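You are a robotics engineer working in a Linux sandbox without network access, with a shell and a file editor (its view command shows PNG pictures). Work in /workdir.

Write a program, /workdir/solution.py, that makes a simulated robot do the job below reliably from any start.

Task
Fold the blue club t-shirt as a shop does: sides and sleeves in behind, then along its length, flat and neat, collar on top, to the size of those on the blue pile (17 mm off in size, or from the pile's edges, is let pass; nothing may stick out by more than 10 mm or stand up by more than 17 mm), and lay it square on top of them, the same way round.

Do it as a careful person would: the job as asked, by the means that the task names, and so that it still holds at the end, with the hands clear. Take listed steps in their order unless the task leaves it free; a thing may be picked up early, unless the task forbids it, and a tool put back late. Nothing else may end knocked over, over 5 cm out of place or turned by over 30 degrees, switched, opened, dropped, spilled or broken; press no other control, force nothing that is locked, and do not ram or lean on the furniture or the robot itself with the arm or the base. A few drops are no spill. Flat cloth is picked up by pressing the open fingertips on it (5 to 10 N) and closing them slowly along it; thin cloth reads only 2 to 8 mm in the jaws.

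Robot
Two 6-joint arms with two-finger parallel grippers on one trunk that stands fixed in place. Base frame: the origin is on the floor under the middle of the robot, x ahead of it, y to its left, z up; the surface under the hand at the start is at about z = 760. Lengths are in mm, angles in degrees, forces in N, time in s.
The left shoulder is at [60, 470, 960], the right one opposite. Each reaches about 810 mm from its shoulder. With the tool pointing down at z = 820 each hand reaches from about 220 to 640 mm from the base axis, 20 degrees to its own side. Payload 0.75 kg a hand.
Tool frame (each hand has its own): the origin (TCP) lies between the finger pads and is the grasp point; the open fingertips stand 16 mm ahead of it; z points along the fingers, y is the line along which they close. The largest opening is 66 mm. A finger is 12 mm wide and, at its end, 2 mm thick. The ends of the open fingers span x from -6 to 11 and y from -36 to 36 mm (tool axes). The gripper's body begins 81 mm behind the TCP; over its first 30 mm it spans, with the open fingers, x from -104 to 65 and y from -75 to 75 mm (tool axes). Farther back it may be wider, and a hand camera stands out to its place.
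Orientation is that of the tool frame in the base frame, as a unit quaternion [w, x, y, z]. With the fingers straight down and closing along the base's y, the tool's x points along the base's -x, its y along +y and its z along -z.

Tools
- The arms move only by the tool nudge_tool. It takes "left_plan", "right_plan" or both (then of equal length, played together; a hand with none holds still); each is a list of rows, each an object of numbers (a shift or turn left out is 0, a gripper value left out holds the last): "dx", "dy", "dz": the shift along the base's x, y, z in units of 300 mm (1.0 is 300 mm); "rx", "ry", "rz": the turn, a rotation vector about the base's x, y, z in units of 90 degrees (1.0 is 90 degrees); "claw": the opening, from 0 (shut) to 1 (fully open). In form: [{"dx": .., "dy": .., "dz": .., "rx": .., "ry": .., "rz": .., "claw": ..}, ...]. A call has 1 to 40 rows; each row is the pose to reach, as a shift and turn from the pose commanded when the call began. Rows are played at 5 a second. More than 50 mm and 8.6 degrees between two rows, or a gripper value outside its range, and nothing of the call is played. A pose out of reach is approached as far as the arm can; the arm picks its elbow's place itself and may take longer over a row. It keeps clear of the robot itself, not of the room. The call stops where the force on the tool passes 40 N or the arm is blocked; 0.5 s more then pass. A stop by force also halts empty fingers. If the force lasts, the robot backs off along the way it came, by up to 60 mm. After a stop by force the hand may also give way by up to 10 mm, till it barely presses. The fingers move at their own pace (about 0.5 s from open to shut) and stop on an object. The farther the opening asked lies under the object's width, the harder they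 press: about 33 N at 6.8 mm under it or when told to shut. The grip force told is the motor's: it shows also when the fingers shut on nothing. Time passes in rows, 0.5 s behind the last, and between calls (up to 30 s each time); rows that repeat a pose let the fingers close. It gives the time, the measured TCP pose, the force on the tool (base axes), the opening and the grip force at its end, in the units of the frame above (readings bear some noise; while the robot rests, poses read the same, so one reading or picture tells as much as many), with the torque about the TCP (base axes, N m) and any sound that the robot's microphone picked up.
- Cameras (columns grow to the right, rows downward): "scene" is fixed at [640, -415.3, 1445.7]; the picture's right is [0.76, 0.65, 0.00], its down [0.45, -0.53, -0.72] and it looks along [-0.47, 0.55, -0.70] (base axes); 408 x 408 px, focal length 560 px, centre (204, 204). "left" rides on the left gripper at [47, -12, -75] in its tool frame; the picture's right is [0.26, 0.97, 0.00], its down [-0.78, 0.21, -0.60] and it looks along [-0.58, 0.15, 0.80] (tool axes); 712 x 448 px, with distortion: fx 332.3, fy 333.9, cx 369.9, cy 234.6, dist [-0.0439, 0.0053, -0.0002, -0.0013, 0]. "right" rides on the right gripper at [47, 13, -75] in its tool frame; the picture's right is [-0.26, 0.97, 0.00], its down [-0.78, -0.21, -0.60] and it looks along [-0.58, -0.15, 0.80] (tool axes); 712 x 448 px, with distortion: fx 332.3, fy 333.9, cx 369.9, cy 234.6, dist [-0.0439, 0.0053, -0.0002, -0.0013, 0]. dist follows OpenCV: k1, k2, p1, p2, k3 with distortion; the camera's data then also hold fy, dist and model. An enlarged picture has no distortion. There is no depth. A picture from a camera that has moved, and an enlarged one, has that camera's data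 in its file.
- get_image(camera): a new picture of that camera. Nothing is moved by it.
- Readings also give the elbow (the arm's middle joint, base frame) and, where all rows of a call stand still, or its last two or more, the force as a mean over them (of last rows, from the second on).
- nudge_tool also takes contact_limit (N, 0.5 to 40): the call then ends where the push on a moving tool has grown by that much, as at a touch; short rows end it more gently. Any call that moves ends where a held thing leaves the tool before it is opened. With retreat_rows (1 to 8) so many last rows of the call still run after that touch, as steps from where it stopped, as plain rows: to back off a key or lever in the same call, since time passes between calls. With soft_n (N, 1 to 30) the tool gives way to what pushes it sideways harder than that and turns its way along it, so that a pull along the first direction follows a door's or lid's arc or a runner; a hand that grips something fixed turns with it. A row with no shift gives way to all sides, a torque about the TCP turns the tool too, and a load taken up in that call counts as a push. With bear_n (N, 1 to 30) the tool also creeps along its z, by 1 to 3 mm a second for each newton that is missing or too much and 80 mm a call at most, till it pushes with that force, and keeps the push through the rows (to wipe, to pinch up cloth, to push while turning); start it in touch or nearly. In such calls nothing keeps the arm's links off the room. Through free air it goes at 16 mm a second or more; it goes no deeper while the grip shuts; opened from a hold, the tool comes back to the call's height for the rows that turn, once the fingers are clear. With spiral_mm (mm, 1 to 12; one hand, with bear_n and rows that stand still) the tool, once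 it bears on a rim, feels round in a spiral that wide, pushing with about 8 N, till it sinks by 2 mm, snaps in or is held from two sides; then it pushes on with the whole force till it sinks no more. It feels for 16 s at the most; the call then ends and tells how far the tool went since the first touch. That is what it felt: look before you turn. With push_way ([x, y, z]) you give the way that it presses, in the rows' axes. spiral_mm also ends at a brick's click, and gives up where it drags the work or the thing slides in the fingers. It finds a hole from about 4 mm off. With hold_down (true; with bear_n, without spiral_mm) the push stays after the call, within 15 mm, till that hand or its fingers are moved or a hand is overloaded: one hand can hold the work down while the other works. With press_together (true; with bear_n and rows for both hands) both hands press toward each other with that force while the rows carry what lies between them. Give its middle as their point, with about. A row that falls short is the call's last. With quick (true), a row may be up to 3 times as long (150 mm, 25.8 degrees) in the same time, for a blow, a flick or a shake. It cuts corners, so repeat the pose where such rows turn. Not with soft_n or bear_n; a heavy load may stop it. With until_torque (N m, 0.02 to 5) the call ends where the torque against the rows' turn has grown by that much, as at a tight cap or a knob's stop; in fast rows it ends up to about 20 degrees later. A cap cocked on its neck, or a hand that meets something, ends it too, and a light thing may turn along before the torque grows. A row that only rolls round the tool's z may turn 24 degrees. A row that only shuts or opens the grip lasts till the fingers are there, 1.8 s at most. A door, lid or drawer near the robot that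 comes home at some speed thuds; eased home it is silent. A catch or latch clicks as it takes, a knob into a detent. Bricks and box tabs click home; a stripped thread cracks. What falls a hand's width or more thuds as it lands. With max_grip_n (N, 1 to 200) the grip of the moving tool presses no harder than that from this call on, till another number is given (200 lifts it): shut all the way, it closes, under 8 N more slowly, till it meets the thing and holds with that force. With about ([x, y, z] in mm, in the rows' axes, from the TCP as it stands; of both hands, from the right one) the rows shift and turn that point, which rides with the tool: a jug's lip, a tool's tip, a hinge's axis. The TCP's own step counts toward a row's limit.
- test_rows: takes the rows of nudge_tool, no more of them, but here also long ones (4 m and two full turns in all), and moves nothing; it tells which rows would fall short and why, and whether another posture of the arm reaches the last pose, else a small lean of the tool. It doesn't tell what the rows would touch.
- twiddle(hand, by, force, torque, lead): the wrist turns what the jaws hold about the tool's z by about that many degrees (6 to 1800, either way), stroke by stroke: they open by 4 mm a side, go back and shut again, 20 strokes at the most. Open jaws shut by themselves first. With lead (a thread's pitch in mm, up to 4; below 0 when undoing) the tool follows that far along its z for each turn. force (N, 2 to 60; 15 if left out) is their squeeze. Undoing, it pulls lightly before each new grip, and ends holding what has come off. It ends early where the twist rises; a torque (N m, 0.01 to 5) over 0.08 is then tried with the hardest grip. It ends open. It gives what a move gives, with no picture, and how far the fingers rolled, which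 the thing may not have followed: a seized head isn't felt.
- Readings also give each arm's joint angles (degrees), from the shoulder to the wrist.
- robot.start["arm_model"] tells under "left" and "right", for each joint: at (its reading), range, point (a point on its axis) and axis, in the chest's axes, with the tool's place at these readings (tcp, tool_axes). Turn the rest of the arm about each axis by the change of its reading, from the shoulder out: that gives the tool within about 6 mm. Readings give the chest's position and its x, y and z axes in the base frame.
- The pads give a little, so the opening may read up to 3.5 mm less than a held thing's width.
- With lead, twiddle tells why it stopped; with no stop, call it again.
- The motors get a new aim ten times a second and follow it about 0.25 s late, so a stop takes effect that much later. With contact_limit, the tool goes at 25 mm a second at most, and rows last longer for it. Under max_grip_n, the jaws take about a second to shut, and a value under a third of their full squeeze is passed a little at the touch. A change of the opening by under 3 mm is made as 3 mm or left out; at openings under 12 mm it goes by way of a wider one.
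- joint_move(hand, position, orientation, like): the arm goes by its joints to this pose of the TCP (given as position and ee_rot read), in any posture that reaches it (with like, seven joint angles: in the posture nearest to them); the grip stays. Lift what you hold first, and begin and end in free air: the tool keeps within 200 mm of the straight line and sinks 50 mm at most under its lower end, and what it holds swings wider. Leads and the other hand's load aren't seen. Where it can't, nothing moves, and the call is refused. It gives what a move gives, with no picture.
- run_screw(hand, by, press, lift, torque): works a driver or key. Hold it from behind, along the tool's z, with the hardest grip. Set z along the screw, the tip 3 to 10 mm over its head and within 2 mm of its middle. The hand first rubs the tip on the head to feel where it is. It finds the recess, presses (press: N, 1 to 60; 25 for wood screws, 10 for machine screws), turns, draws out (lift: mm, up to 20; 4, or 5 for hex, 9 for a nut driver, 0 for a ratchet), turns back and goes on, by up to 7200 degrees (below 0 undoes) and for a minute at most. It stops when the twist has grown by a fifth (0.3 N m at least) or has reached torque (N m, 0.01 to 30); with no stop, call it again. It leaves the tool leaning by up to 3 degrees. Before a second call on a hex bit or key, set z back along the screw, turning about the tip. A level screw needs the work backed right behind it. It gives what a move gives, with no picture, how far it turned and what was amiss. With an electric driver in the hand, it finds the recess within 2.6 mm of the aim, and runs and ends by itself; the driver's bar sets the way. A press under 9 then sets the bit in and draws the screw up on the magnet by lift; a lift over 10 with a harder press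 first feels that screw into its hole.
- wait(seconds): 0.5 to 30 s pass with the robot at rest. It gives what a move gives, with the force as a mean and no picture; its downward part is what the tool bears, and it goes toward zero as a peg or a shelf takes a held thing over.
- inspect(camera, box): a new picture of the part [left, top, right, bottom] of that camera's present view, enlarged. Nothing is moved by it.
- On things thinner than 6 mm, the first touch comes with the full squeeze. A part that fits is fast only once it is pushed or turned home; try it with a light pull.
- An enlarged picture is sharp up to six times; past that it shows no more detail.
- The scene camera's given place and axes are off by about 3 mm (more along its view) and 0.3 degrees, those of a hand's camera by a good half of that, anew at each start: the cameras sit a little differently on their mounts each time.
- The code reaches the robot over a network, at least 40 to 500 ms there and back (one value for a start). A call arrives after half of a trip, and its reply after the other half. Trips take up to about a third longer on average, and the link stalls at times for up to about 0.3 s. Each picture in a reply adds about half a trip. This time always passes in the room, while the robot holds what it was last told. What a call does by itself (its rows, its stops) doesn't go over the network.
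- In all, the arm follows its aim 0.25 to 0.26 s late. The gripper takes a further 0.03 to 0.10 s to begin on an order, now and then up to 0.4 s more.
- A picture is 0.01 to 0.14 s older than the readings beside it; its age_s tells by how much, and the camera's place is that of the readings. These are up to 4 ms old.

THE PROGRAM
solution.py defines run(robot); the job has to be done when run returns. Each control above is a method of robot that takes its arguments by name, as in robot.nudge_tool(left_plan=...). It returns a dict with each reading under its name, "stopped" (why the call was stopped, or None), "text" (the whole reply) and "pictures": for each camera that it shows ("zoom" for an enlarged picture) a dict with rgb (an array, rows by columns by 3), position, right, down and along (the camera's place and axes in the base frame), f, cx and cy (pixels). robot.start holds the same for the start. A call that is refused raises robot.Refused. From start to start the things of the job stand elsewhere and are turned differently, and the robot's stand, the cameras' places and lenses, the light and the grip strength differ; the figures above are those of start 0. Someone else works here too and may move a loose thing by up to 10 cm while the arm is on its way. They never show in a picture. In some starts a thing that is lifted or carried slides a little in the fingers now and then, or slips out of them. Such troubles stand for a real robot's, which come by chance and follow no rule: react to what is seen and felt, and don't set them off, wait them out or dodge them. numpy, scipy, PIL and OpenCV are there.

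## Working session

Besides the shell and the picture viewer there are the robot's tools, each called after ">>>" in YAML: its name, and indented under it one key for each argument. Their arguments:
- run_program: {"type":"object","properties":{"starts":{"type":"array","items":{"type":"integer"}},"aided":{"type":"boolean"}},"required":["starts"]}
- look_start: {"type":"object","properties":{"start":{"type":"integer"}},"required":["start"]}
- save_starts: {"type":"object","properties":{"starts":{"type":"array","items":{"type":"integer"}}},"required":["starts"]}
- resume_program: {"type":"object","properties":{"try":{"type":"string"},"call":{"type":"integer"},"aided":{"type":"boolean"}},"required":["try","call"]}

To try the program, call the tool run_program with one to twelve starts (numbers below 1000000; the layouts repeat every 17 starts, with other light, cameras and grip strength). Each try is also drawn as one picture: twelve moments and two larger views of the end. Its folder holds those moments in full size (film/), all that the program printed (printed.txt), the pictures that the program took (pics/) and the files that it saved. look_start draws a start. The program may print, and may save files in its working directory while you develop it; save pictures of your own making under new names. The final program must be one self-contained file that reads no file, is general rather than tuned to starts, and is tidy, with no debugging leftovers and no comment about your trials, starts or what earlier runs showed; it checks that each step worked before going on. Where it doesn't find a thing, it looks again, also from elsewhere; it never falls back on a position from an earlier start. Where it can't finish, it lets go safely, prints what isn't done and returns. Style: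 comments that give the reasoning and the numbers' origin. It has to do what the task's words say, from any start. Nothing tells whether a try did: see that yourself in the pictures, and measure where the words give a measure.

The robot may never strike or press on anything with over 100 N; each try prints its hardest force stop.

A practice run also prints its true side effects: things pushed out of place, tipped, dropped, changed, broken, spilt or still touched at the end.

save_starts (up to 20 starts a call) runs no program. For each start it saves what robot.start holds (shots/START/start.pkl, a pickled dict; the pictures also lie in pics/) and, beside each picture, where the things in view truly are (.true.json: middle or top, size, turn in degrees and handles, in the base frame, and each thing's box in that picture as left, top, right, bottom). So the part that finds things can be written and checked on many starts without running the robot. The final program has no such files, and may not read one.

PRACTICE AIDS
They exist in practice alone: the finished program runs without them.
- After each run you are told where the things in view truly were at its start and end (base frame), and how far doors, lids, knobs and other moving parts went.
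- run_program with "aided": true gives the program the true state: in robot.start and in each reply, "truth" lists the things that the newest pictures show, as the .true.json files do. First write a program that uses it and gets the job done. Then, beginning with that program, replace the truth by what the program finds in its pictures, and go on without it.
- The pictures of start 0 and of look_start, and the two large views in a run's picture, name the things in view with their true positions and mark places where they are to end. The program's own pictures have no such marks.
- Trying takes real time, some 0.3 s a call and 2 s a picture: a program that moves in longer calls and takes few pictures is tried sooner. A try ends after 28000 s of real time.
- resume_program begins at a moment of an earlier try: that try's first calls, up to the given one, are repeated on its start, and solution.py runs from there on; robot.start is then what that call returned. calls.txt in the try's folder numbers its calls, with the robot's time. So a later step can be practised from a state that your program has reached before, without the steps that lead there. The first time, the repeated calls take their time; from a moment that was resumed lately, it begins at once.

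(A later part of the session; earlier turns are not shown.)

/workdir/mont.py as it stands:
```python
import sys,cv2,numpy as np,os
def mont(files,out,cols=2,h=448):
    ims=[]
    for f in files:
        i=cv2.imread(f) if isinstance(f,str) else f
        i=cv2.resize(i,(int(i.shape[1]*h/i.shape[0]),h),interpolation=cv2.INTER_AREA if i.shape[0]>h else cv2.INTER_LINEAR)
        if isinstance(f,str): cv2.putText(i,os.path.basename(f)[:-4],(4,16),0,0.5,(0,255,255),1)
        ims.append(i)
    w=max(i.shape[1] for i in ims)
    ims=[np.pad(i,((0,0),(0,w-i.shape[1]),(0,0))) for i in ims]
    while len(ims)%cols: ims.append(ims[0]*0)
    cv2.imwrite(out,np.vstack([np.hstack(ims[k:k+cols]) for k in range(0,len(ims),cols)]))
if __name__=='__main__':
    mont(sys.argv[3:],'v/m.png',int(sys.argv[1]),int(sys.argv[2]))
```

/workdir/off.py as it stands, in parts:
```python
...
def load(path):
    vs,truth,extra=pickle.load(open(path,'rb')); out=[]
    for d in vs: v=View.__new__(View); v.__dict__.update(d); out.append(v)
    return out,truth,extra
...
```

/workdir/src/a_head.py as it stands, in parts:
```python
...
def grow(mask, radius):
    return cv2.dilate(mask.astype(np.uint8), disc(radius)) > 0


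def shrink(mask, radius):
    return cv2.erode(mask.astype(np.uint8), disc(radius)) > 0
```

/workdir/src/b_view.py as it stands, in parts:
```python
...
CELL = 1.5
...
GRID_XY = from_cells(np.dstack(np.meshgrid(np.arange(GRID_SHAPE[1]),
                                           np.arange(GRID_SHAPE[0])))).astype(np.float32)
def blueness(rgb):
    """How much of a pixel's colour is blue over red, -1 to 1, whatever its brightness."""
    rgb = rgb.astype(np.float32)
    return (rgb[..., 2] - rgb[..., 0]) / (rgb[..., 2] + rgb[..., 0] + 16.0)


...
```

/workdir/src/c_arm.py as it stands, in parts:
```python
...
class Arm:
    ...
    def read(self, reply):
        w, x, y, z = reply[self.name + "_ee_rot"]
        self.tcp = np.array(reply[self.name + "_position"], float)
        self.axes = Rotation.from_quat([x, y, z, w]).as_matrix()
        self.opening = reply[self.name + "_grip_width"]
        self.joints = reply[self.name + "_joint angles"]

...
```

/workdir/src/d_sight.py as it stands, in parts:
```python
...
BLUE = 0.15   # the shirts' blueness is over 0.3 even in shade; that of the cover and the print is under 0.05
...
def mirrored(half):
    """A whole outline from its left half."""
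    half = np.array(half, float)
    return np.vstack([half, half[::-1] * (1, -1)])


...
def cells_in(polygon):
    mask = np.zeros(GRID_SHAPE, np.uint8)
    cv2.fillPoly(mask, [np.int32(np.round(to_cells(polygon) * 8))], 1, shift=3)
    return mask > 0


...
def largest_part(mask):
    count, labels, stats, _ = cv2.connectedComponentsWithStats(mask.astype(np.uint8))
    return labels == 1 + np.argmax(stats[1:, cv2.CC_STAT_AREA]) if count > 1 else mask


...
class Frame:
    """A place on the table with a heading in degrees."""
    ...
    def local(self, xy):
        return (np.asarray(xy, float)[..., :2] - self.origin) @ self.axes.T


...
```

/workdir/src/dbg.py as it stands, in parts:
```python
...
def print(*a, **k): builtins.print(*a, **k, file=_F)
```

```bash
cd /workdir; cat src/g_pile.py src/h_stack.py
```

```text
# ---------------------------------------------------------------- the pile

SHARPEST = 0.24   # degrees a millimetre: two fingertips steer the pile round a radius of 240 mm


def pushed(poses, face, length, turn):
    """Where piles (rows of x, y, angle) get by an arc; `face` is the push's way from the collar's, in degrees."""
    way = np.radians(poses[..., 2] + face + turn / 2)
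    return poses + np.stack(np.broadcast_arrays(length * np.cos(way), length * np.sin(way), turn), -1)


def points_of(poses, points):
    """Points of the pile for each of many poses: an array of poses by points by x and y."""
    cos, sin = (f(np.radians(poses[:, 2:])) for f in (np.cos, np.sin))
    d, n = np.asarray(points, float).T
    return np.stack([poses[:, :1] + d * cos - n * sin, poses[:, 1:2] + d * sin + n * cos], -1)


def push_spot(poses, face, gap):
    """Where the fingertips stand to push these piles, so far off their side."""
    way = np.radians(poses[..., 2] + face)
    half = np.where(face % 180, PILE_WIDTH, PILE_LENGTH) / 2 + 8   # the lower shirt stands out a little
    return poses[..., :2] - np.stack([np.cos(way), np.sin(way)], -1) * np.expand_dims(half + gap, -1)


def least_lean(outward, loaded):
    """The fingertips lead a push. Where it goes toward the shoulder (`outward` is the cosine) they may trail,
    which gives more reach, unless the hand would then meet the shirt on the pile."""
    return 10.0 if loaded else np.minimum(30.0 * outward, 10.0)


def pose_of(frame):
    return np.r_[frame.origin, wrap(frame.angle)]


class Mover(Folder):
    """Slides the pile to where both hands reach it, and back."""

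    home = None   # the pile's x, y and angle before the first push

    def overreach(self, poses, face, loaded):
        """By how much these pushes are out of reach of level fingertips; tilted, one would push the upper shirt alone."""
        left, way = self.rig.arms["left"], np.radians(poses[:, 2] + face)
        arm, way = push_spot(poses, face, 0) - left.shoulder[:2], np.c_[np.cos(way), np.sin(way)]
        along = np.sum(arm * way, 1)
        leans = np.radians(least_lean(along / np.linalg.norm(arm, axis=1), loaded)), np.radians(45)
        back = np.clip(along, *((left.hand + TIP[2]) * np.sin(lean) for lean in leans))
        return np.maximum(np.linalg.norm(arm - way * back[:, None], axis=1) - (left.upper + left.fore - 14), 0)

    def push(self, face, length, turn):
        """Push the pile along an arc with both open fingertips, low on one of its sides."""
        rig, start, left = self.rig, pose_of(self.pile), self.rig.arms["left"]

        def place(share, gap):
            pile = pushed(start, face, length * share, turn * share)
            return push_spot(pile, face, gap), pile[2] + face

        # Pushing toward its own shoulder the hand goes backward, as the wrist can't roll that far.
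        turns = [wrap(way - bearing(spot - left.shoulder[:2])) for spot, way in (place(share, 0) for share in (0, 0.5, 1))]
        backward = np.abs(turns).max() > 125
        # The tips must meet the lower shirt, or the upper one slides on it. Pushing outward, the soft arm sags.
        lowest = max(3.0, 5 + 5 * heading(turns[1])[0])

        def behind(share, gap, height):
            spot, way = place(share, gap)
            leans = np.array(sorted(np.arange(least_lean(heading(turns[1])[0], self.loaded), 46, 2.0), key=lambda lean: abs(lean - 20)))
            axes = tool_axes(way + 180 * backward, -leans if backward else leans)
            return {"left": Pose(at(spot, height), axes[np.argmax(np.minimum(left.spare(at(spot, height), axes), 0))], JAWS)}

        def low():
            """The height for the hand's present tilt, after a look at the cover."""
            located = rig.look("left").located
            print('DBG low', located, rig.pose("left").tip, round(lowest, 1), round(33 * rig.pose("left").axes[2, 1], 1))  #D
            return lowest + JAWS / 2 * abs(rig.pose("left").axes[2, 1])

        done = 0.0
        self.set_pile(None)   # it is no obstacle now
        with suppress(Trouble):   # if the push is stopped, the next look at the pile tells how far it has got
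            rig.go(behind(0, 35, 120), behind(0, 35, 55))
            low()
            rig.go(behind(0, 35, 24), step=12)
            height = low()
            rig.settle({"left": behind(0, 28, height + 1)["left"].tip}, 2, 1)
            for part in np.array_split(np.linspace(0, 1, 2 + int(length / 20)), 1 + int(length / 80)):
                rig.go(*(behind(share, 0, height) for share in part), step=8, fine=True)
                height, done = low(), part[-1]
        end = pushed(start, face, length * done, turn * done)
        print('DBG pushed', face, length, turn, end, 'done', done)  #D
        self.set_pile(Frame(end[:2], end[2]))
        back = np.r_[-heading(end[2] + face), 0.0]
        rig.go(*({"left": rig.pose("left").shifted(back * away + UP * up)} for away, up in ((22, 8), (35, 120))))
        self.see_pile()

    def next_push(self, miss, right_bound, faces):
        """The first of the one or two pushes that leave the least `miss` (mm, for rows of poses). The pile is
        kept on the table, left of `right_bound`, and no farther out than it stood, where other things lie."""
        box = mirrored([(-111, 92), (111, 92)])
        farthest = points_of(self.home[None], box)[..., 0].max() + 10

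        def trespass(poses):
            x, y = points_of(poses, box).T
            return 5 * np.max([self.edge + 8 - x.min(0), x.max(0) - farthest, right_bound - y.min(0), 0 * x[0]], 0)

        legs = np.array([(face, length, length * SHARPEST * steer) for face in faces
                         for length in np.arange(0, 310, 10.0) for steer in np.linspace(-1, 1, 9 if length else 1)])
        sides, moved = legs[:, 0], legs[:, 1] > 0

        def outcomes(pose):
            """Where each leg takes the pile from this pose, and what it costs."""
            ends = pushed(pose, *legs.T)
            far = np.maximum(*(self.overreach(poses, sides, self.loaded) for poses in (np.broadcast_to(pose, ends.shape), ends)))
            return ends, 0.02 * legs[:, 1] + 0.05 * np.abs(legs[:, 2]) + moved * (9 + np.maximum(far - 10, 0)) + trespass(ends)

        first, costs = outcomes(pose_of(self.pile))
        for i in np.flatnonzero(moved):
            ends, more = outcomes(first[i])
            costs[i] += np.min(more + miss(ends))
        return legs[moved][np.argmin(costs[moved])]

    def fetch_pile(self):
        """Bring the pile within the right hand's reach, about square to the robot and clear of the shirt."""
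        shoulder, shirt = self.rig.arms["right"].shoulder[:2], self.sight.points[:, 1].max()

        def miss(poses, slack=0.0):
            far = 0.8 * (np.linalg.norm(points_of(poses, [(112, -80)])[:, 0] - shoulder, axis=1) - 740)
            near = 255 - points_of(poses, mirrored([(-140, 78)]))[..., 0].min(1)
            askew = 3 * (np.abs(wrap(poses[:, 2] - 2)) - 3)
            stranded = 0.9 * self.overreach(poses, 90, True)   # the left hand has to get behind it again
            return np.maximum(np.array([far, near, askew, stranded]) - slack, 0).sum(0)

        self.see_pile()
        if self.home is None:
            self.home = pose_of(self.pile)
        for pushes in range(6):
            if miss(pose_of(self.pile)[None], 26.0)[0] <= 0:
                return
            if pushes < 5:
                self.push(*self.next_push(miss, shirt + 30, SIDES))
        raise Trouble("the pile could not be brought within reach")

    def bring_home(self):
        """Slide the pile back to where it stood; it is not pushed at its collar, where the shirt would ruck up."""
        def miss(poses):
            return np.linalg.norm(poses[:, :2] - self.home[:2], axis=1) + 1.2 * np.abs(wrap(poses[:, 2] - self.home[2]))

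        for pushes in range(7):
            if self.home is None or miss(pose_of(self.pile)[None])[0] <= 26 + 2 * pushes:
                return
            if pushes < 6:
                try:
                    self.push(*self.next_push(miss, -100.0, (0, 90, 270)))
                except Trouble:
                    self.park()
                    self.see_pile()
        raise Trouble("the pile could not be slid back")

# ---------------------------------------------------------------- onto the pile

# The pile's shirts reach so far from their middle toward the collar, the left, the fold and the right (mm).
PILE_REACH = np.array([112.0, 94.0, 114.0, 94.0])
SHIRT_THICKNESS = PILE_TOP / 2
MOST_OFF, MOST_TAG, MOST_RISE = 17.0, 10.0, 17.0   # the task's limits: size and edges, sticking out, standing up
# A picture that shows none of what is sought may also end in an empty array or a fit that fails.
MISHAPS = (Trouble, ValueError, IndexError, cv2.error)


class Botched(Trouble):
    """The shirt lies on the pile, but not as asked; it has to be folded anew."""


class Stacker(Mover):
    """Lays the folded shirt on the pile, and checks it there."""

    def stack(self):
        """Hang the packet by the corners of its fold and lay it on the pile, toward the robot, with the collar trailing."""
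        packets = []

        def choose():
            frame, length = self.packet(slack=10.0)
            packets.append((frame, length))
            ns = self.sides(frame, (25, 35, 45)).mean(0) + (18, -18)
            bite = 11 + 3 * len(packets)   # 14 mm in from the fold, and more after a miss
            spots = [frame((np.median(self.end(frame, 0, -1, n * np.linspace(0.55, 1, 7))) + bite, n)) for n in ns]
            # On so thick a packet the fingertips ride up, and some millimetres away from their shoulder.
            spots = [spot + 3 * unit(self.rig.arms[hand].shoulder[:2] - spot) for hand, spot in zip(HANDS, spots)]
            print('DBG spots', frame.local(spots).round().tolist())  #D
            poses = self.stances({hand: (spot, frame.angle + 90) for hand, spot in zip(HANDS, spots)},
                                 wrap(self.pile.angle + 180 - frame.angle) + 35, 90)
            # The inner finger stands on the packet. Rolled by 10 degrees, the outer one is 7 mm lower and catches all layers.
            return poses and {hand: Pose(pose.tip, tipped(pose.axes, frame.angle, 10)) for hand, pose in poses.items()}

        def carry(*places, **options):
            self.rig.go(*(hold.cupped(frame, d, n, *rest) for frame, d, *rest in places), linked=True, **options)
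            self.check_hold(HANDS)

        self.packet()
        self.fetch_pile()
        self.survey(8.0)
        snapshot(self, 'ready')  #D
        self.take(choose, both(42.0), least=4.5, height=-2.0)
        lying, length = packets[-1]
        hold = Hold(self, lying)
        # The pinch that lies farther in has less cloth below it: that hand stays lower, and nearer the collar.
        n, ahead, free = hold.n + (-2, 2), hold.d - hold.d.mean(), length - 8
        print('DBG flip hold', hold.d, hold.n, 'length', length)  #D
        # The frame of the landing: from the fingertips' last place, away from the collar.
        laid = Frame(self.pile((hold.d.mean() + 11 - length / 2, 0)), self.pile.angle + 180)
        middle = Frame((lying((0.3 * free, 0)) + laid((-free, 0))) / 2, lying.angle + wrap(laid.angle - lying.angle) / 2)
        high = PILE_TOP + free + 20 - ahead
        carry((lying, hold.d, 45), (lying, 0.17 * free + 0.7 * ahead, 0.6 * free - 0.7 * ahead), (lying, 0.28 * free, 0.9 * free - ahead),
              (lying, 0.3 * free, high), (middle, 0, high, 1, 20), (laid, -225, high - 4, 1, 20), step=22, stay=2)
        dbg_hang(self, 'hang')  #D
        way = (-235, 205, 1), (-228, 165, 1), (-190, 150, 1), (-130, 128, 1), (-75, 95, 1), (-30, 55, 0.5), (0, np.array([19, 23]), 0.2)
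        carry(*((laid, d - ahead * max(1 + d / 200, 0), PILE_TOP + height - ahead * np.minimum(height / 200, 1), cup, 20)
                for d, height, cup in way), step=18)
        print('DBG landed', {h: (self.pile.local(self.rig.pose(h).tip), self.rig.pose(h).tip[2] - 802, self.rig.pose(h).axes[:, 2], round(self.rig.pose(h).facing())) for h in HANDS})  #D
        dbg_hang(self, 'landed', at(self.pile((-60, 0)), 60), 150)  #D
        self.loaded = True
        self.rig.grip(both(22.0))
        self.rig.go(*({hand: self.rig.pose(hand).shifted(np.r_[laid.axes[0] * out, up], 30.0) for hand in HANDS}
                      for out, up in ((12, 5), (26, 10), (40, 18), (50, 35), (52, 90))), step=14, fine=True)

    def examine(self):
        """The shirt on the pile, seen twice from above and from both sides."""
        rig, pile, left = self.rig, self.pile, self.rig.arms["left"]
        park, views = outlook(OVER_PILE)["right"], []
        for turn in (-125, 0):
            rig.go({"left": left.gaze(at(pile.origin, PILE_TOP + 25), turn, -26, 400), "right": park})
            views += self.look(["left"])
        low = at((self.edge + 130, min(pile.origin[1] - 300, -60)), 40)
        low = Pose(low, tool_axes(bearing(pile.origin - low[:2]), 38), JAWS)
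        rig.go({"left": Pose(at(pile((0, 270)), 230), tool_axes(pile.angle - 100, 15), JAWS), "right": low.shifted(UP * 150, JAWS)})
        views += self.look(HANDS)
        rig.go({"right": low})
        views += self.look(["right"])
        rig.go({"right": low.shifted(UP * 150, JAWS)}, {"right": park})
        exam_report(self, views)  #D
        return Stacked(views, pile)

    def nudge(self, way, along, start, end):
        """Push the shirt on the pile in by one edge, from `start` to `end`; `way` points out of that edge."""
        rig, pile, out = self.rig, self.pile, heading(way)
        straight = bearing(pile(out * end) - rig.arms["left"].shoulder[:2])
        facing = straight + wrap(2 * (pile.angle + way - straight)) / 2

        def beside(far, above=0.0):
            return {"left": Pose(at(pile(out * (far + 7) + across(out) * along), PILE_TOP + 4 + above), tool_axes(facing), 56.0)}

        end -= 15   # the cloth gives by that much before it slides
        rig.go(beside(start + 18, 85))
        rig.look("left")
        rig.go(beside(start + 16))
        rig.settle({"left": beside(start + 10)["left"].tip}, 1.5, 1)
        rig.go(beside(end), step=8, fine=True)
        rig.settle({"left": beside(end)["left"].tip}, 1.5, 1)
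        print('DBG nudged', way, along, start, end, pile.local(rig.pose("left").tip), rig.pose("left").tip[2] - 760)  #D
        rig.go(beside(end + 14, 4), beside(start + 10, 85), fine=True)

    def square_up(self):
        """Check the shirt on the pile against the task's measures; where it lies off the middle, push it there."""
        # The pictures are good to some millimetres, which are kept in hand till time gets short.
        margin = np.interp(self.rig.clock, (0.4 * LAST_ROUND, LAST_ROUND), (4.0, 0.0))
        for nudges in range(3):
            seen = self.examine()
            over = seen.reach - PILE_REACH
            if seen.askew is None or abs(seen.askew) > 12 - margin:
                raise Botched("the shirt's print does not lie square as the pile's does")
            if seen.height > SHIRT_THICKNESS + MOST_RISE + 1.5 * (4 - margin):
                raise Botched("the shirt stands up by %.0f mm" % (seen.height - SHIRT_THICKNESS))
            if np.abs(over[:2] + over[2:]).max() > MOST_OFF + 1 - margin:
                raise Botched("the shirt's size is off the pile's by %s mm" % (over[:2] + over[2:]))
            if np.abs(over).max() <= MOST_OFF - 1.25 * margin and seen.tags.max() <= MOST_TAG - margin / 2:
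                return
            # How far each side is to go in. The collar can't be pushed: it would ruck up.
            shifts = np.maximum((over - np.roll(over, 2)) / 2, seen.tags - 4) * (0, 1, 1, 1)
            side = np.argmax(shifts)
            if nudges == 2 or shifts[side] < 4:
                break
            way = SIDES[side]
            self.nudge(way, np.clip(seen.farthest(way), -55, 55) * (way != 180), seen.reach[side], seen.reach[side] - shifts[side])
        raise Botched("the shirt's edges are off the pile's by %s mm" % over)

    def recover(self):
        """After a mishap: let go, take the hands away, and see where things are."""
        self.put_down()
        self.park()
        if not self.loaded:
            with suppress(Trouble):
                self.see_pile()
        self.survey()
        snapshot(self, 'trouble', state=False)  #D

    def work(self):
        """Do the steps in turn. Each begins by checking that the shirt lies as it needs it, so a step that has
        failed is tried once more; after that the shirt is spread again."""
        steps = (self.open_up, self.fold_near, self.fold_far, self.fold_hem, self.stack, self.square_up)
        step, failed, upset = 0, None, False
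        step = getattr(self, 'first', 0)  #D
        while step < len(steps):
            try:
                if upset:
                    self.recover()
                upset = False
                steps[step]()
                step += 1
            except MISHAPS as mishap:
                print("%s: %s" % (steps[step].__name__.replace("_", " "), mishap))
                dbg_trouble(mishap)  #D
                upset = True
                if step >= 2 and failed != step and not isinstance(mishap, Botched):
                    failed = step
                elif self.rig.clock > (LAST_ROUND if self.loaded else GIVE_UP):
                    raise
                else:
                    step, failed = int(step >= 2), None


def run(robot):
    job = Stacker(robot)
    try:
        job.look_round()
        job.work()
    except MISHAPS as mishap:
        print("Not done: the shirt does not lie folded on the pile as asked (%s)." % mishap)
        job.put_down()
    try:
        job.bring_home()
    except MISHAPS as mishap:
        print("Not done: the pile is not back in its place (%s)." % mishap)
    with suppress(Trouble):
        job.park()
```

```bash
cd /workdir; cat t74.py; cat t70.py; cat fake.py; cat off.py; cat ed1.py | head -20; cat src/dbg.py
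```

```text
exec(open('off.py').read())
import builtins,re
print=lambda *a,**k:None
from multiprocessing import Pool
J=[]
for d in sorted(glob.glob('runs/059_start*'))+['runs/057_start%d'%s for s in (68,75,81)]+['runs/058_start%d'%s for s in (99,92,85)]:
    F=sorted(glob.glob(d+'/pile*.views'),key=lambda f:int(re.findall(r'pile(\d+)',f)[0])); J+=F[:5]
def one(f):
    V,T,e=load(f); P=sorted([t for t in T if t['name'].startswith('folded')],key=lambda t:-t['centre'][2]); s=[t for t in T if t['name'].startswith('blue')][0]
    if len(P)<2 or s['centre'][2]>800: return None
    F=find_pile(V)
    if F is None: return None
    Tr=Frame(P[0]['centre'][:2],P[0]['yaw']+90); im,_=top_view(V,PILE_TOP)
    G=np.dstack(np.mgrid[-150:150,-120:120]); pic=np.dstack([sample(im[...,i],Tr(G)) for i in range(3)]).astype(np.uint8)
    return f,np.r_[Tr.local(F.origin),wrap(F.angle-Tr.angle)],np.r_[Tr.local(P[1]['centre']),P[1]['yaw']-P[0]['yaw']],pic,(Tr.origin,Tr.angle),(F.origin,F.angle),im
R=[r for r in Pool(2).map(one,J) if r]; pickle.dump(R,open('v/piles.pkl','wb')); builtins.print(len(R))
I=[]
for r in R:
    im=np.ascontiguousarray(r[3][::-1,::-1,::-1]); cv2.putText(im,r[0].split('start')[1][:3]+' %d %d %d'%tuple(r[1]),(2,14),0,0.5,(0,255,255),1); cv2.putText(im,'%d %d %d'%tuple(r[2]),(2,294),0,0.5,(0,255,255),1); I.append(im)
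S=sorted(range(len(R)),key=lambda i:-np.abs(R[i][1]).sum()); I=[I[i] for i in S[:15]]+[np.uint8(np.mean([r[3][::-1,::-1,::-1] for r in R],0))]
cv2.imwrite('v/m.png',np.vstack([np.hstack(I[i:i+8]) for i in (0,8)]))
exec(open('fake.py').read())
import builtins
# smoke test of the edited steps on saved states
def one(f,what):
    global print
    L=[]; print=lambda *a,**k:L.append(' '.join(map(str,a)))
    b=fake(f); b.shape=what[1]
    try: getattr(b,what[0])(); r='ok'
    except Trouble as e: r=str(e)
    builtins.print(f[5:],what,r,[l[:70] for l in L if l.startswith(('DBG far','DBG flank'))][:2],round(b.rig.clock))
for f in sorted(glob.glob('runs/058_*/*_turn.pkl'))[1:12:3]: one(f,('fold_far','spread'))
for f in sorted(glob.glob('runs/058_*/*_open.pkl'))[:12:4]: one(f,('open_up','spread'))
for f in sorted(glob.glob('runs/058_*/*_strip.pkl'))[:1]: one(f,('open_up','folded'))
for f in sorted(glob.glob('runs/058_*/*_onpile.pkl'))[:1]: one(f,('open_up','folded'))
# offline: a perfect robot, to check paths
exec(open('off.py').read())
exec(open('src/dbg.py').read().split('import builtins')[0]); exec(open('xlib.py').read())
class Fake:
    Refused=ZeroDivisionError
        d=pickle.load(open(path,'rb')); s.st={'clock':0,'text':'','stopped':None}
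        for h in HANDS:
            a=d['arms'][h]; s.put(h,a['tcp'],a['axes'],66)
        s.start=dict(s.st); s.rows=0
    def put(s,h,p,ax,w):
        x,y,z,q=Rotation.from_matrix(ax).as_quat(); s.st.update({h+'_position':np.round(p,1).tolist(),h+'_ee_rot':[q,x,y,z],h+'_grip_width':w,h+'_joint angles':[0]*7,h+'_ft_force':0})
    def nudge_tool(s,**k):
        worst={}; T={}
        for h in HANDS:
            if h+'_plan' in k:
                a=B.rig.arms[h]; T[h]=[]
                for r in k[h+'_plan']:
                    p=a.aim.tip+300*np.array([r['dx'],r['dy'],r['dz']]); ax=rot(np.array([r['rx'],r['ry'],r['rz']])*np.pi/2)@a.aim.axes
                    T[h].append((p+ax@TIP,ax)); worst[h]=min(worst.get(h,99),round(float(a.spare(p+ax@TIP,ax[None])[0]),1))
                w=r.get('claw'); s.put(h,p,ax,s.st[h+'_grip_width'] if w is None else max(w*66,3))
        g=min(gaps(l[0],l[1][None],r[0],r[1][None])[0,0] for l,r in zip(T['left'],T['right'])) if len(T)==2 else 999
        n=len(next(iter(T.values()))); s.st['clock']+=0.2*n+0.7
        s.st['text']='spare %s gap %d '%(worst,g)+' '.join('%s f%d l%d'%(h[0],Pose(*T[h][-1]).facing(),np.degrees(np.arccos(min(1,-T[h][-1][1][2,2])))) for h in T)
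        return dict(s.st)
def fake(path):
    global B,PLAY,dbg_hang,snapshot,dump_views,exam_report,shirt_report
    PLAY=PLAY*0; dump_views=dbg_hang=snapshot=exam_report=shirt_report=lambda *a,**k:None
    B=b=new_bench(Fake(path),path,Stacker)
    for a in b.rig.arms.values(): a.sightings=[]; a.offset=a.rest=np.zeros(6); a.strain=np.zeros(3); a.aim=Pose(a.tcp,a.axes)
    b.rig.look=lambda h:b.sight.views[0]; Sight.agrees=lambda *a:True
    b.survey=lambda *a:b.rig.go(outlook(OVER_SHIRT,0.9*max(0.0,b.edge-240)))
    b.look=lambda h:[]; b.see_pile=lambda:b.rig.go({'left':b.rig.arms['left'].gaze(at(b.pile.origin,42),-40,-15,420)})
    return b
# offline helpers
import pickle,sys,glob,time,os
exec(''.join(open(f).read() for f in sorted(glob.glob('src/[a-z]_*.py'))))
from mont import mont
np.set_printoptions(precision=1,suppress=True,linewidth=170)
def load(path):
    vs,truth,extra=pickle.load(open(path,'rb')); out=[]
    for d in vs: v=View.__new__(View); v.__dict__.update(d); out.append(v)
    return out,truth,extra
def firsts():
    d={}
    for f in sorted(glob.glob('runs/02[01]_start*/first.views')): d[int(f.split('start')[1].split('/')[0])]=f
    return dict(sorted(d.items()))
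def show(im,box=(200,800,-600,650),marks=(),lines=(),label=''):
    im=np.ascontiguousarray(im[...,::-1]) if im.ndim==3 else cv2.cvtColor(np.uint8(im*255 if im.dtype!=np.uint8 else im),cv2.COLOR_GRAY2BGR)
    cols=[(0,255,0),(0,255,255),(255,0,255),(255,255,0),(255,255,255)]
    for k,l in enumerate(lines): cv2.polylines(im,[np.int32(np.round(to_cells(np.array(l))))],True,cols[(k+1)%5],1)
    for k,p in enumerate(marks): cv2.circle(im,tuple(np.int32(np.round(to_cells(p)))),3,cols[k%5],-1)
    (c0,r0),(c1,r1)=np.int32(to_cells(np.array([[box[0],box[2]],[box[1],box[3]]])))
    im=np.ascontiguousarray(im[r0:r1,c0:c1][::-1,::-1]); cv2.putText(im,label,(4,14),0,0.5,(0,255,255),1); return im
class Plot:
    """points are (d, n): d up, n to the right"""
    def __init__(s,d=(-30,450),n=(-270,270),k=2):
        s.d,s.n,s.k=d,n,k; s.im=np.full((int((d[1]-d[0])*k),int((n[1]-n[0])*k),3),255,np.uint8); s.c=0
        for v in range(-600,601,20):
            cv2.line(s.im,s.p((v,n[0])),s.p((v,n[1])),(225,225,225) if v%100 else (160,160,160)); cv2.line(s.im,s.p((d[0],v)),s.p((d[1],v)),(225,225,225) if v%100 else (160,160,160))
            if v%100==0: cv2.putText(s.im,str(v),s.p((v,n[0])),0,0.4,(0,0,0)); cv2.putText(s.im,str(v),s.p((d[0]+2,v)),0,0.4,(0,0,0))
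    def p(s,q): return (int((q[1]-s.n[0])*s.k),int((s.d[1]-q[0])*s.k))
    def line(s,P,col=None,w=1):
        if col is None: s.c+=1; col=[(255,0,0),(0,160,0),(0,0,255),(200,0,200),(0,160,200),(200,160,0),(90,90,90)][s.c%7]
        cv2.polylines(s.im,[np.int32([s.p(q) for q in P])],True,col,w,cv2.LINE_AA)
    def dots(s,P,col=(120,120,120)):
        for q in P: cv2.circle(s.im,s.p(q),1,col,-1)
def rim(mask): return from_cells(max(cv2.findContours(mask.astype(np.uint8),cv2.RETR_EXTERNAL,cv2.CHAIN_APPROX_NONE)[0],key=len)[:,0])
def corners(T):
    t=[t for t in T if t['name'].startswith('blue')][0]; return np.array(t['own_corners']+[t['neck']])[:,:2]
import re
def sub(path, old, new, count=1):
    s=open(path).read()
    assert s.count(old)>=1, (path, old[:60])
    assert count!=1 or s.count(old)==1, (path, 'many', old[:60])
    open(path,'w').write(s.replace(old,new))
E,F,H,C='src/e_cloth.py','src/f_fold.py','src/h_stack.py','src/c_arm.py'
# 1. pile guard
sub(E,'''        wrists can still turn by `spin`; None if they are out of reach."""
        if any(spot is None for spot, _ in grips.values()):
            return None
''','''        wrists can still turn by `spin`; None if they are out of reach, or if an open finger would meet the pile."""
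        for spot, _ in grips.values():
            if spot is None or height < PILE_TOP and np.all(np.abs(self.pile.local(spot)) < np.array([PILE_LENGTH, PILE_WIDTH]) / 2 + 30):
                return None
''')
# 2. take
sub(E,'''        """Pinch the cloth at the poses that `choose` picks from the sight; a miss is followed by a fresh look."""
''','''        """Pinch the cloth at the poses that `choose` picks from the sight, so that the jaws read over `least`.


import pickle, time, os
np.set_printoptions(precision=1, suppress=True, linewidth=160)
_LOG = dict(n=0, t0=time.time(), truth=None, clock=0)
class Spy:
    def __init__(s, robot):
        s._r = robot; s.start = robot.start; s.Refused = robot.Refused; s.calls = 0
        _LOG['truth'] = robot.start.get('truth')
    def __getattr__(s, name):
        fn = getattr(s._r, name)
        def call(**kw):
            t = time.time(); r = fn(**kw); s.calls += 1; _LOG['calls'] = _LOG.get('calls', 0) + 1
            if r.get('truth'): _LOG['truth'] = r['truth'] + [t for t in _LOG['truth'] or [] if t['name'] not in [u['name'] for u in r['truth']]]
            if 'left_position' in r:
                _LOG['clock'] = r['clock']
                hs = [h for h in HANDS if h + '_plan' in kw] or HANDS
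                extra = [l for l in r['text'].split('\n') if not l.startswith(('left_', 'right_', 'chest', 'clock', 'left joints', 'right joints'))]
                opts = {k: v for k, v in kw.items() if not k.endswith('_plan')}
                print(f"   #{_LOG['calls']} t={r['clock']} real={time.time()-t:.0f} n={len(kw.get(hs[0]+'_plan', []))} {opts or ''}",
                      *[f"{h[0]}:{r[h+'_position']} w={r[h+'_grip_width']} F={r[h+'_ft_force']}" for h in hs], ' | '.join(extra)[:260], *([r[h+'_joint angles'] for h in hs] if 'out of reach' in r['text'] else []))
            return r
        return call
def shirt_truth():
    for t in _LOG['truth'] or []:
        if t['name'].startswith('blue'): return t
def save_state(name, obj):
    pickle.dump((obj, _LOG.get('calls', 0)), open(name + '.pkl', 'wb'))
def save_top(name, views, marks=(), height=0.0):
    im, _ = top_view(views, height)
    im = np.ascontiguousarray(im[..., ::-1])
    for k, p in enumerate(marks):
        c = tuple(np.int32(np.round(to_cells(p))))
        cv2.circle(im, c, 3, [(0,255,0),(0,255,255),(255,0,255),(255,255,0),(255,255,255)][k % 5], -1)
    im = np.ascontiguousarray(im[::-1, ::-1])
    for y in range(-700, 700, 100): cv2.putText(im, str(y), (int(999 - (y + 810) / CELL) - 12, 515), 0, 0.35, (255, 255, 255), 1)
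    for x in range(200, 900, 100): cv2.putText(im, str(x), (200, int(519 - (x - 150) / CELL) + 4), 0, 0.35, (255, 255, 255), 1)
    cv2.imwrite(name + '.png', im[40:, 195:930])

def dump_rig(rig, name='state', **extra):
    d = dict(sum=rig.map.sum, weight=rig.map.weight, model=_LOG['model'], calls=_LOG.get('calls', 0), extra=extra,
             arms={h: dict(a.__dict__, aim=a.aim.__dict__) for h, a in rig.arms.items()})
    pickle.dump(d, open(name + '.pkl', 'wb')); print('state', name, 'after call', d['calls'])
def new_rig(robot, path=None):
    robot = Spy(robot)
    if path is None:
        _LOG['model'] = {k: robot.start[k] for k in ('arm_model', 'chest position')}
        return Rig(robot)
    d = pickle.load(open(path, 'rb'))
    _LOG['model'] = d['model']; _LOG['calls'] = d['calls']
    st = dict(robot.start)
    if 'left_position' not in st: st = dict(robot.wait(seconds=0.5))
    st.update(d['model']); robot.start = st
    rig = Rig(robot)
    rig.map = TableMap.__new__(TableMap); rig.map.sum, rig.map.weight = d['sum'], d['weight']
    for h, a in d['arms'].items():
        if isinstance(a, dict): rig.arms[h].__dict__.update(a); rig.arms[h].aim = Pose(**a['aim'])
        else: rig.arms[h].sightings, rig.arms[h].moves, rig.arms[h].aim = a[0], a[1], Pose(*a[2])
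    rig.extra = d['extra']
    return rig
def dump_views(name, views, **extra):
    pickle.dump(([v.__dict__ for v in views], _LOG['truth'], extra), open(name + '.views', 'wb'))
def start_no():
    import re
    m = re.search(r'start(\d+)', os.getcwd()); return int(m.group(1)) if m else -1
import builtins
_F = open('log.txt', 'a', buffering=1) if os.path.basename(os.getcwd()) != 'workdir' else None
def print(*a, **k): builtins.print(*a, **k, file=_F)
```

```bash
cd /workdir; cat > t75.py <<'E'
exec(open('off.py').read())
R=pickle.load(open('v/piles.pkl','rb'))
rows=[]
for f,err,low,pic,tr,fi,im in R:
    Tr,F=Frame(*tr),Frame(*fi)
    blue=blueness(cv2.GaussianBlur(im,(0,0),0.8))>BLUE
    hole=~blue&cells_in(F(mirrored([(-100,60),(40,60)])))
    # shuttlecock: the part that is largest once the thin letters are gone
    part=largest_part(grow(shrink(shrink(grow(hole,1),1),3),3))
    P=GRID_XY[part].astype(float); L=Tr.local(P); c=L.mean(0)
    rows.append(np.r_[err,c,part.sum()*CELL**2,L[:,0].min(),L[:,0].max(),F.local(P).mean(0),low[:2]])
    print(f.split('start')[1][:14],rows[-1])
rows=np.array(rows); print(np.median(rows,0)); print(rows.std(0))
E
python3 t75.py
```

```text
102/pile125.vi [  -2.9   -0.6    0.3  -33.2    0.2 2970.   -80.1   -1.8  -30.3    1.    10.1    2.8]
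102/pile139.vi [   6.7    2.1   -2.8  -30.8    0.9 3296.2  -79.9    1.9  -37.4   -3.    24.2    8.1]
102/pile205.vi [   6.4    1.3   -1.5  -31.1    1.1 3300.8  -79.9    1.8  -37.5   -1.3   24.2    8.1]
102/pile333.vi [   6.4    1.3   -2.1  -30.9    0.8 3316.5  -79.9    1.8  -37.3   -1.9   24.2    8.1]
102/pile349.vi [  -3.5    2.6    0.4  -33.4    0.8 2954.2  -81.3   -2.1  -29.9   -1.5    7.6   15.3]
103/pile144.vi [  -5.6    3.     0.7  -37.     3.5 2882.2  -84.9   -6.6  -31.4    0.9    7.2    0.6]
103/pile156.vi [  -5.6    1.8    0.6  -36.9    2.6 2922.8  -85.    -6.2  -31.3    1.1    9.2    3.7]
103/pile172.vi [  -5.5    0.5    0.4  -37.1    1.5 2758.5  -83.7   -6.5  -31.6    1.3    9.    -0.3]
103/pile247.vi [  -5.6    0.5    0.2  -37.     1.5 2760.8  -83.7   -6.5  -31.5    1.2    9.    -0.3]
103/pile290.vi [  -5.5    0.5    0.4  -37.     1.4 2767.5  -83.7   -6.5  -31.5    1.1    9.    -0.3]
105/pile129.vi [  -0.4    1.     0.4  -30.9    1.4 3150.   -78.8    0.5  -30.6    0.6    9.9    2.3]
105/pile147.vi [  -0.1   -0.2    1.3  -31.4    0.7 2916.   -79.5   -0.6  -31.2    1.6   10.3   -3.3]
105/pile213.vi [  -0.3    0.1    1.3  -31.6    0.9 2913.8  -79.6   -0.6  -31.2    1.5   10.3   -3.3]
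105/pile309.vi [  -0.3   -0.     1.4  -31.5    1.  2907.   -79.5   -0.7  -31.2    1.8   10.3   -3.3]
106/pile147.vi [  -2.     4.3    0.2  -33.7    4.3 3017.2  -82.2   -2.7  -31.8    0.1    6.2    7.6]
106/pile161.vi [  -1.     4.     1.   -31.8    4.6 2931.8  -79.7   -0.3  -30.7    1.2   10.    -0.8]
106/pile266.vi [  -1.1    4.1    1.1  -31.8    4.4 2943.   -79.7   -1.1  -30.7    0.9   10.    -0.8]
107/pile201.vi [  -3.9    0.9    0.4  -32.9    1.2 3519.   -82.7    0.6  -29.     0.5   12.4    5.1]
109/pile182.vi [  -0.5    4.3    0.6  -31.7    4.5 2909.2  -79.8   -1.3  -31.2    0.5    9.     1.1]
109/pile192.vi [  -0.4    4.3    0.7  -31.9    4.7 2873.2  -79.8   -1.3  -31.5    0.8    9.     1.1]
110/pile168.vi [  -5.1    1.2    0.2  -34.3    1.  3323.2  -83.8   -2.2  -29.2   -0.    12.8    7.6]
110/pile178.vi [  -5.1    1.2    0.2  -34.3    1.  3323.2  -83.8   -2.2  -29.2   -0.    12.8    7.6]
111/pile96.vie [  -0.9    1.1    0.5  -32.2    1.3 3136.5  -81.    -0.6  -31.2    0.5    6.2    8.2]
111/pile193.vi [  -1.1    1.     0.2  -32.2    1.3 3150.   -81.    -0.5  -31.1    0.4    6.2    8.2]
111/pile209.vi [  -0.2    0.3    0.9  -31.4    1.6 3019.5  -79.4   -0.   -31.1    1.8    9.5   -5.2]
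111/pile275.vi [  -0.5    0.4    1.1  -31.6    1.4 3028.5  -80.2   -0.3  -31.1    1.5    9.5   -5.2]
111/pile336.vi [  -0.1    0.     1.1  -31.5    0.8 3143.2  -80.1    0.6  -31.4    1.4    6.4    2.7]
114/pile102.vi [  -2.5   -0.2    1.4  -32.8    0.4 3379.5  -82.3    0.   -30.3    1.4   11.6    6.7]
114/pile114.vi [  -2.    -0.5    0.3  -31.6    0.3 3467.2  -81.4    1.8  -29.6    0.9   12.8    6.7]
114/pile126.vi [  -1.8   -0.6    1.1  -31.5    0.9 3444.8  -80.7    1.   -29.7    2.     9.     1.2]
114/pile178.vi [  -1.9   -0.6    0.9  -31.5    0.9 3440.2  -80.7    1.   -29.6    1.9    9.     1.2]
114/pile337.vi [  -2.4   -0.7    0.5  -31.7    0.7 3444.8  -81.6    1.3  -29.3    1.6   11.3    3. ]
115/pile102.vi [  -1.    -0.4    0.2  -31.    -0.  3224.2  -80.1    0.9  -30.     0.5    8.5    1.4]
115/pile116.vi [   4.8   -1.     0.5  -29.7   -0.8 3260.2  -79.1    2.5  -34.5    0.5   18.     1.6]
115/pile128.vi [   0.7   -0.1    0.3  -29.8    0.4 3287.2  -79.1    2.5  -30.5    0.7    6.     2.1]
115/pile140.vi [   0.9   -0.8    0.6  -29.6   -0.5 3264.8  -78.3    2.6  -30.5    0.7    2.9    3.1]
115/pile154.vi [   0.4   -0.6    0.3  -29.9    0.  3201.8  -78.7    2.1  -30.3    0.8    3.     0.1]
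116/pile211.vi [  -4.3    0.2    0.9  -33.4    0.3 3548.2  -83.1    0.1  -29.     0.5    9.3    3.9]
116/pile223.vi [  -4.4    0.4    0.7  -33.4    1.5 3458.2  -83.3   -0.5  -29.     1.5   10.5   -2.4]
116/pile237.vi [  14.     1.3   -0.   -32.4    0.9 3548.2  -82.9    1.1  -46.5   -0.4   37.2    5.9]
117/pile218.vi [  -4.3    2.8    0.4  -33.2    3.5 3303.   -82.3   -1.4  -28.8    0.9   10.1   -1.1]
117/pile228.vi [  -4.1    2.8    0.6  -33.2    3.5 3300.8  -82.3   -1.4  -29.1    1.1   10.1   -1.1]
68/pile160.vie [  -5.7    1.5    0.6  -35.7    2.2 2920.5  -83.1   -4.7  -30.     1.    10.1    2.8]
68/pile185.vie [  -5.5    1.7    0.4  -35.5    2.4 2938.5  -83.1   -4.5  -30.     0.9   10.1    2.8]
68/pile199.vie [   8.     0.9    0.8  -33.8    1.8 2911.5  -81.3   -3.   -41.7    1.5   35.2    2.2]
75/pile133.vie [   0.6    5.8    0.5  -30.9    6.3 2988.   -79.3   -0.2  -31.5    0.7    9.     1.1]
75/pile147.vie [   2.3    5.1    0.8  -29.4    5.4 3123.   -77.5    2.   -31.6    0.8   12.     3. ]
75/pile199.vie [   3.5    6.4   -0.2  -30.3    6.7 3114.   -79.1    1.1  -33.8    0.1   20.3   17.2]
75/pile263.vie [   3.5    5.9   -1.   -30.6    6.7 3114.   -79.3    1.1  -34.1    0.2   20.3   17.2]
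75/pile282.vie [   3.7    5.9   -1.1  -30.5    6.6 3125.2  -79.3    1.1  -34.2    0.    20.3   17.2]
81/pile209.vie [  -3.1   -1.7    0.4  -32.8   -0.9 3096.   -81.4   -1.7  -29.7    1.     8.5    1.4]
81/pile223.vie [   3.4   -3.     0.8  -30.4   -2.8 3219.8  -79.1    2.3  -33.8    0.7   16.9    3.3]
81/pile235.vie [  -0.1   -2.5    1.4  -31.2   -2.7 3222.   -79.7    1.   -31.1    0.6    5.9    4.2]
81/pile251.vie [   0.9   -3.3    1.1  -30.3   -2.4 3109.5  -78.2    1.2  -31.2    1.5    6.     0.2]
99/pile26.view [  -2.6   -0.8    1.4  -33.3   -0.5 3028.5  -81.7   -1.8  -30.7    1.     9.3    3.9]
99/pile38.view [  -3.1   -0.9    1.   -34.     0.1 2985.8  -82.1   -2.8  -30.8    1.5   10.5   -2.2]
99/pile52.view [   3.6   -0.5    0.4  -32.5    0.3 3098.2  -81.3   -0.8  -36.     1.1   27.8    6.1]
99/pile135.vie [   3.7   -0.6    0.5  -32.7    0.2 3111.8  -81.6   -1.5  -36.5    1.1   27.8    6.1]
99/pile187.vie [   3.5   -0.6    0.4  -32.7    0.3 3093.8  -81.6   -1.5  -36.2    1.1   27.8    6.1]
92/pile102.vie [  -1.2    2.9    0.2  -31.3    3.1 3240.   -80.4    0.5  -30.1    0.3    9.     1.1]
92/pile114.vie [   0.6    2.6    0.2  -30.1    2.7 3251.2  -79.5    2.3  -30.7    0.2   13.5    6.1]
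92/pile166.vie [   0.3    2.8    0.2  -30.3    2.8 3262.5  -79.6    2.2  -30.6    0.1   13.5    6.1]
92/pile252.vie [  -0.9    2.6    0.4  -30.8    2.6 3231.   -79.9    0.9  -29.9    0.2    5.4   -2.2]
85/pile100.vie [  -3.8    3.2    0.2  -33.8    3.  3161.2  -82.3   -1.7  -30.    -0.1    5.1   42.8]
85/pile223.vie [  -3.8    3.     0.2  -33.5    3.2 3177.   -82.3   -1.7  -29.7    0.3    5.1   42.8]
85/pile239.vie [   2.4    2.1   -0.7  -32.7    2.6 3213.   -81.4   -1.   -35.1    0.1   22.2   50.6]
85/pile253.vie [   5.5    2.1   -0.3  -30.9    3.2 3276.   -80.4    1.3  -36.4    0.8   29.2   48.2]
85/pile299.vie [   3.9    2.2   -1.1  -31.2    3.3 3271.5  -80.6    1.2  -35.1    0.4   29.2   48.2]
[  -0.7    1.     0.4  -31.7    1.3 3146.6  -80.6   -0.3  -31.1    0.8   10.1    2.9]
[  3.9   2.1   0.8   1.9   2.1 195.5   1.7   2.3   3.1   0.9   7.7  12.2]
```

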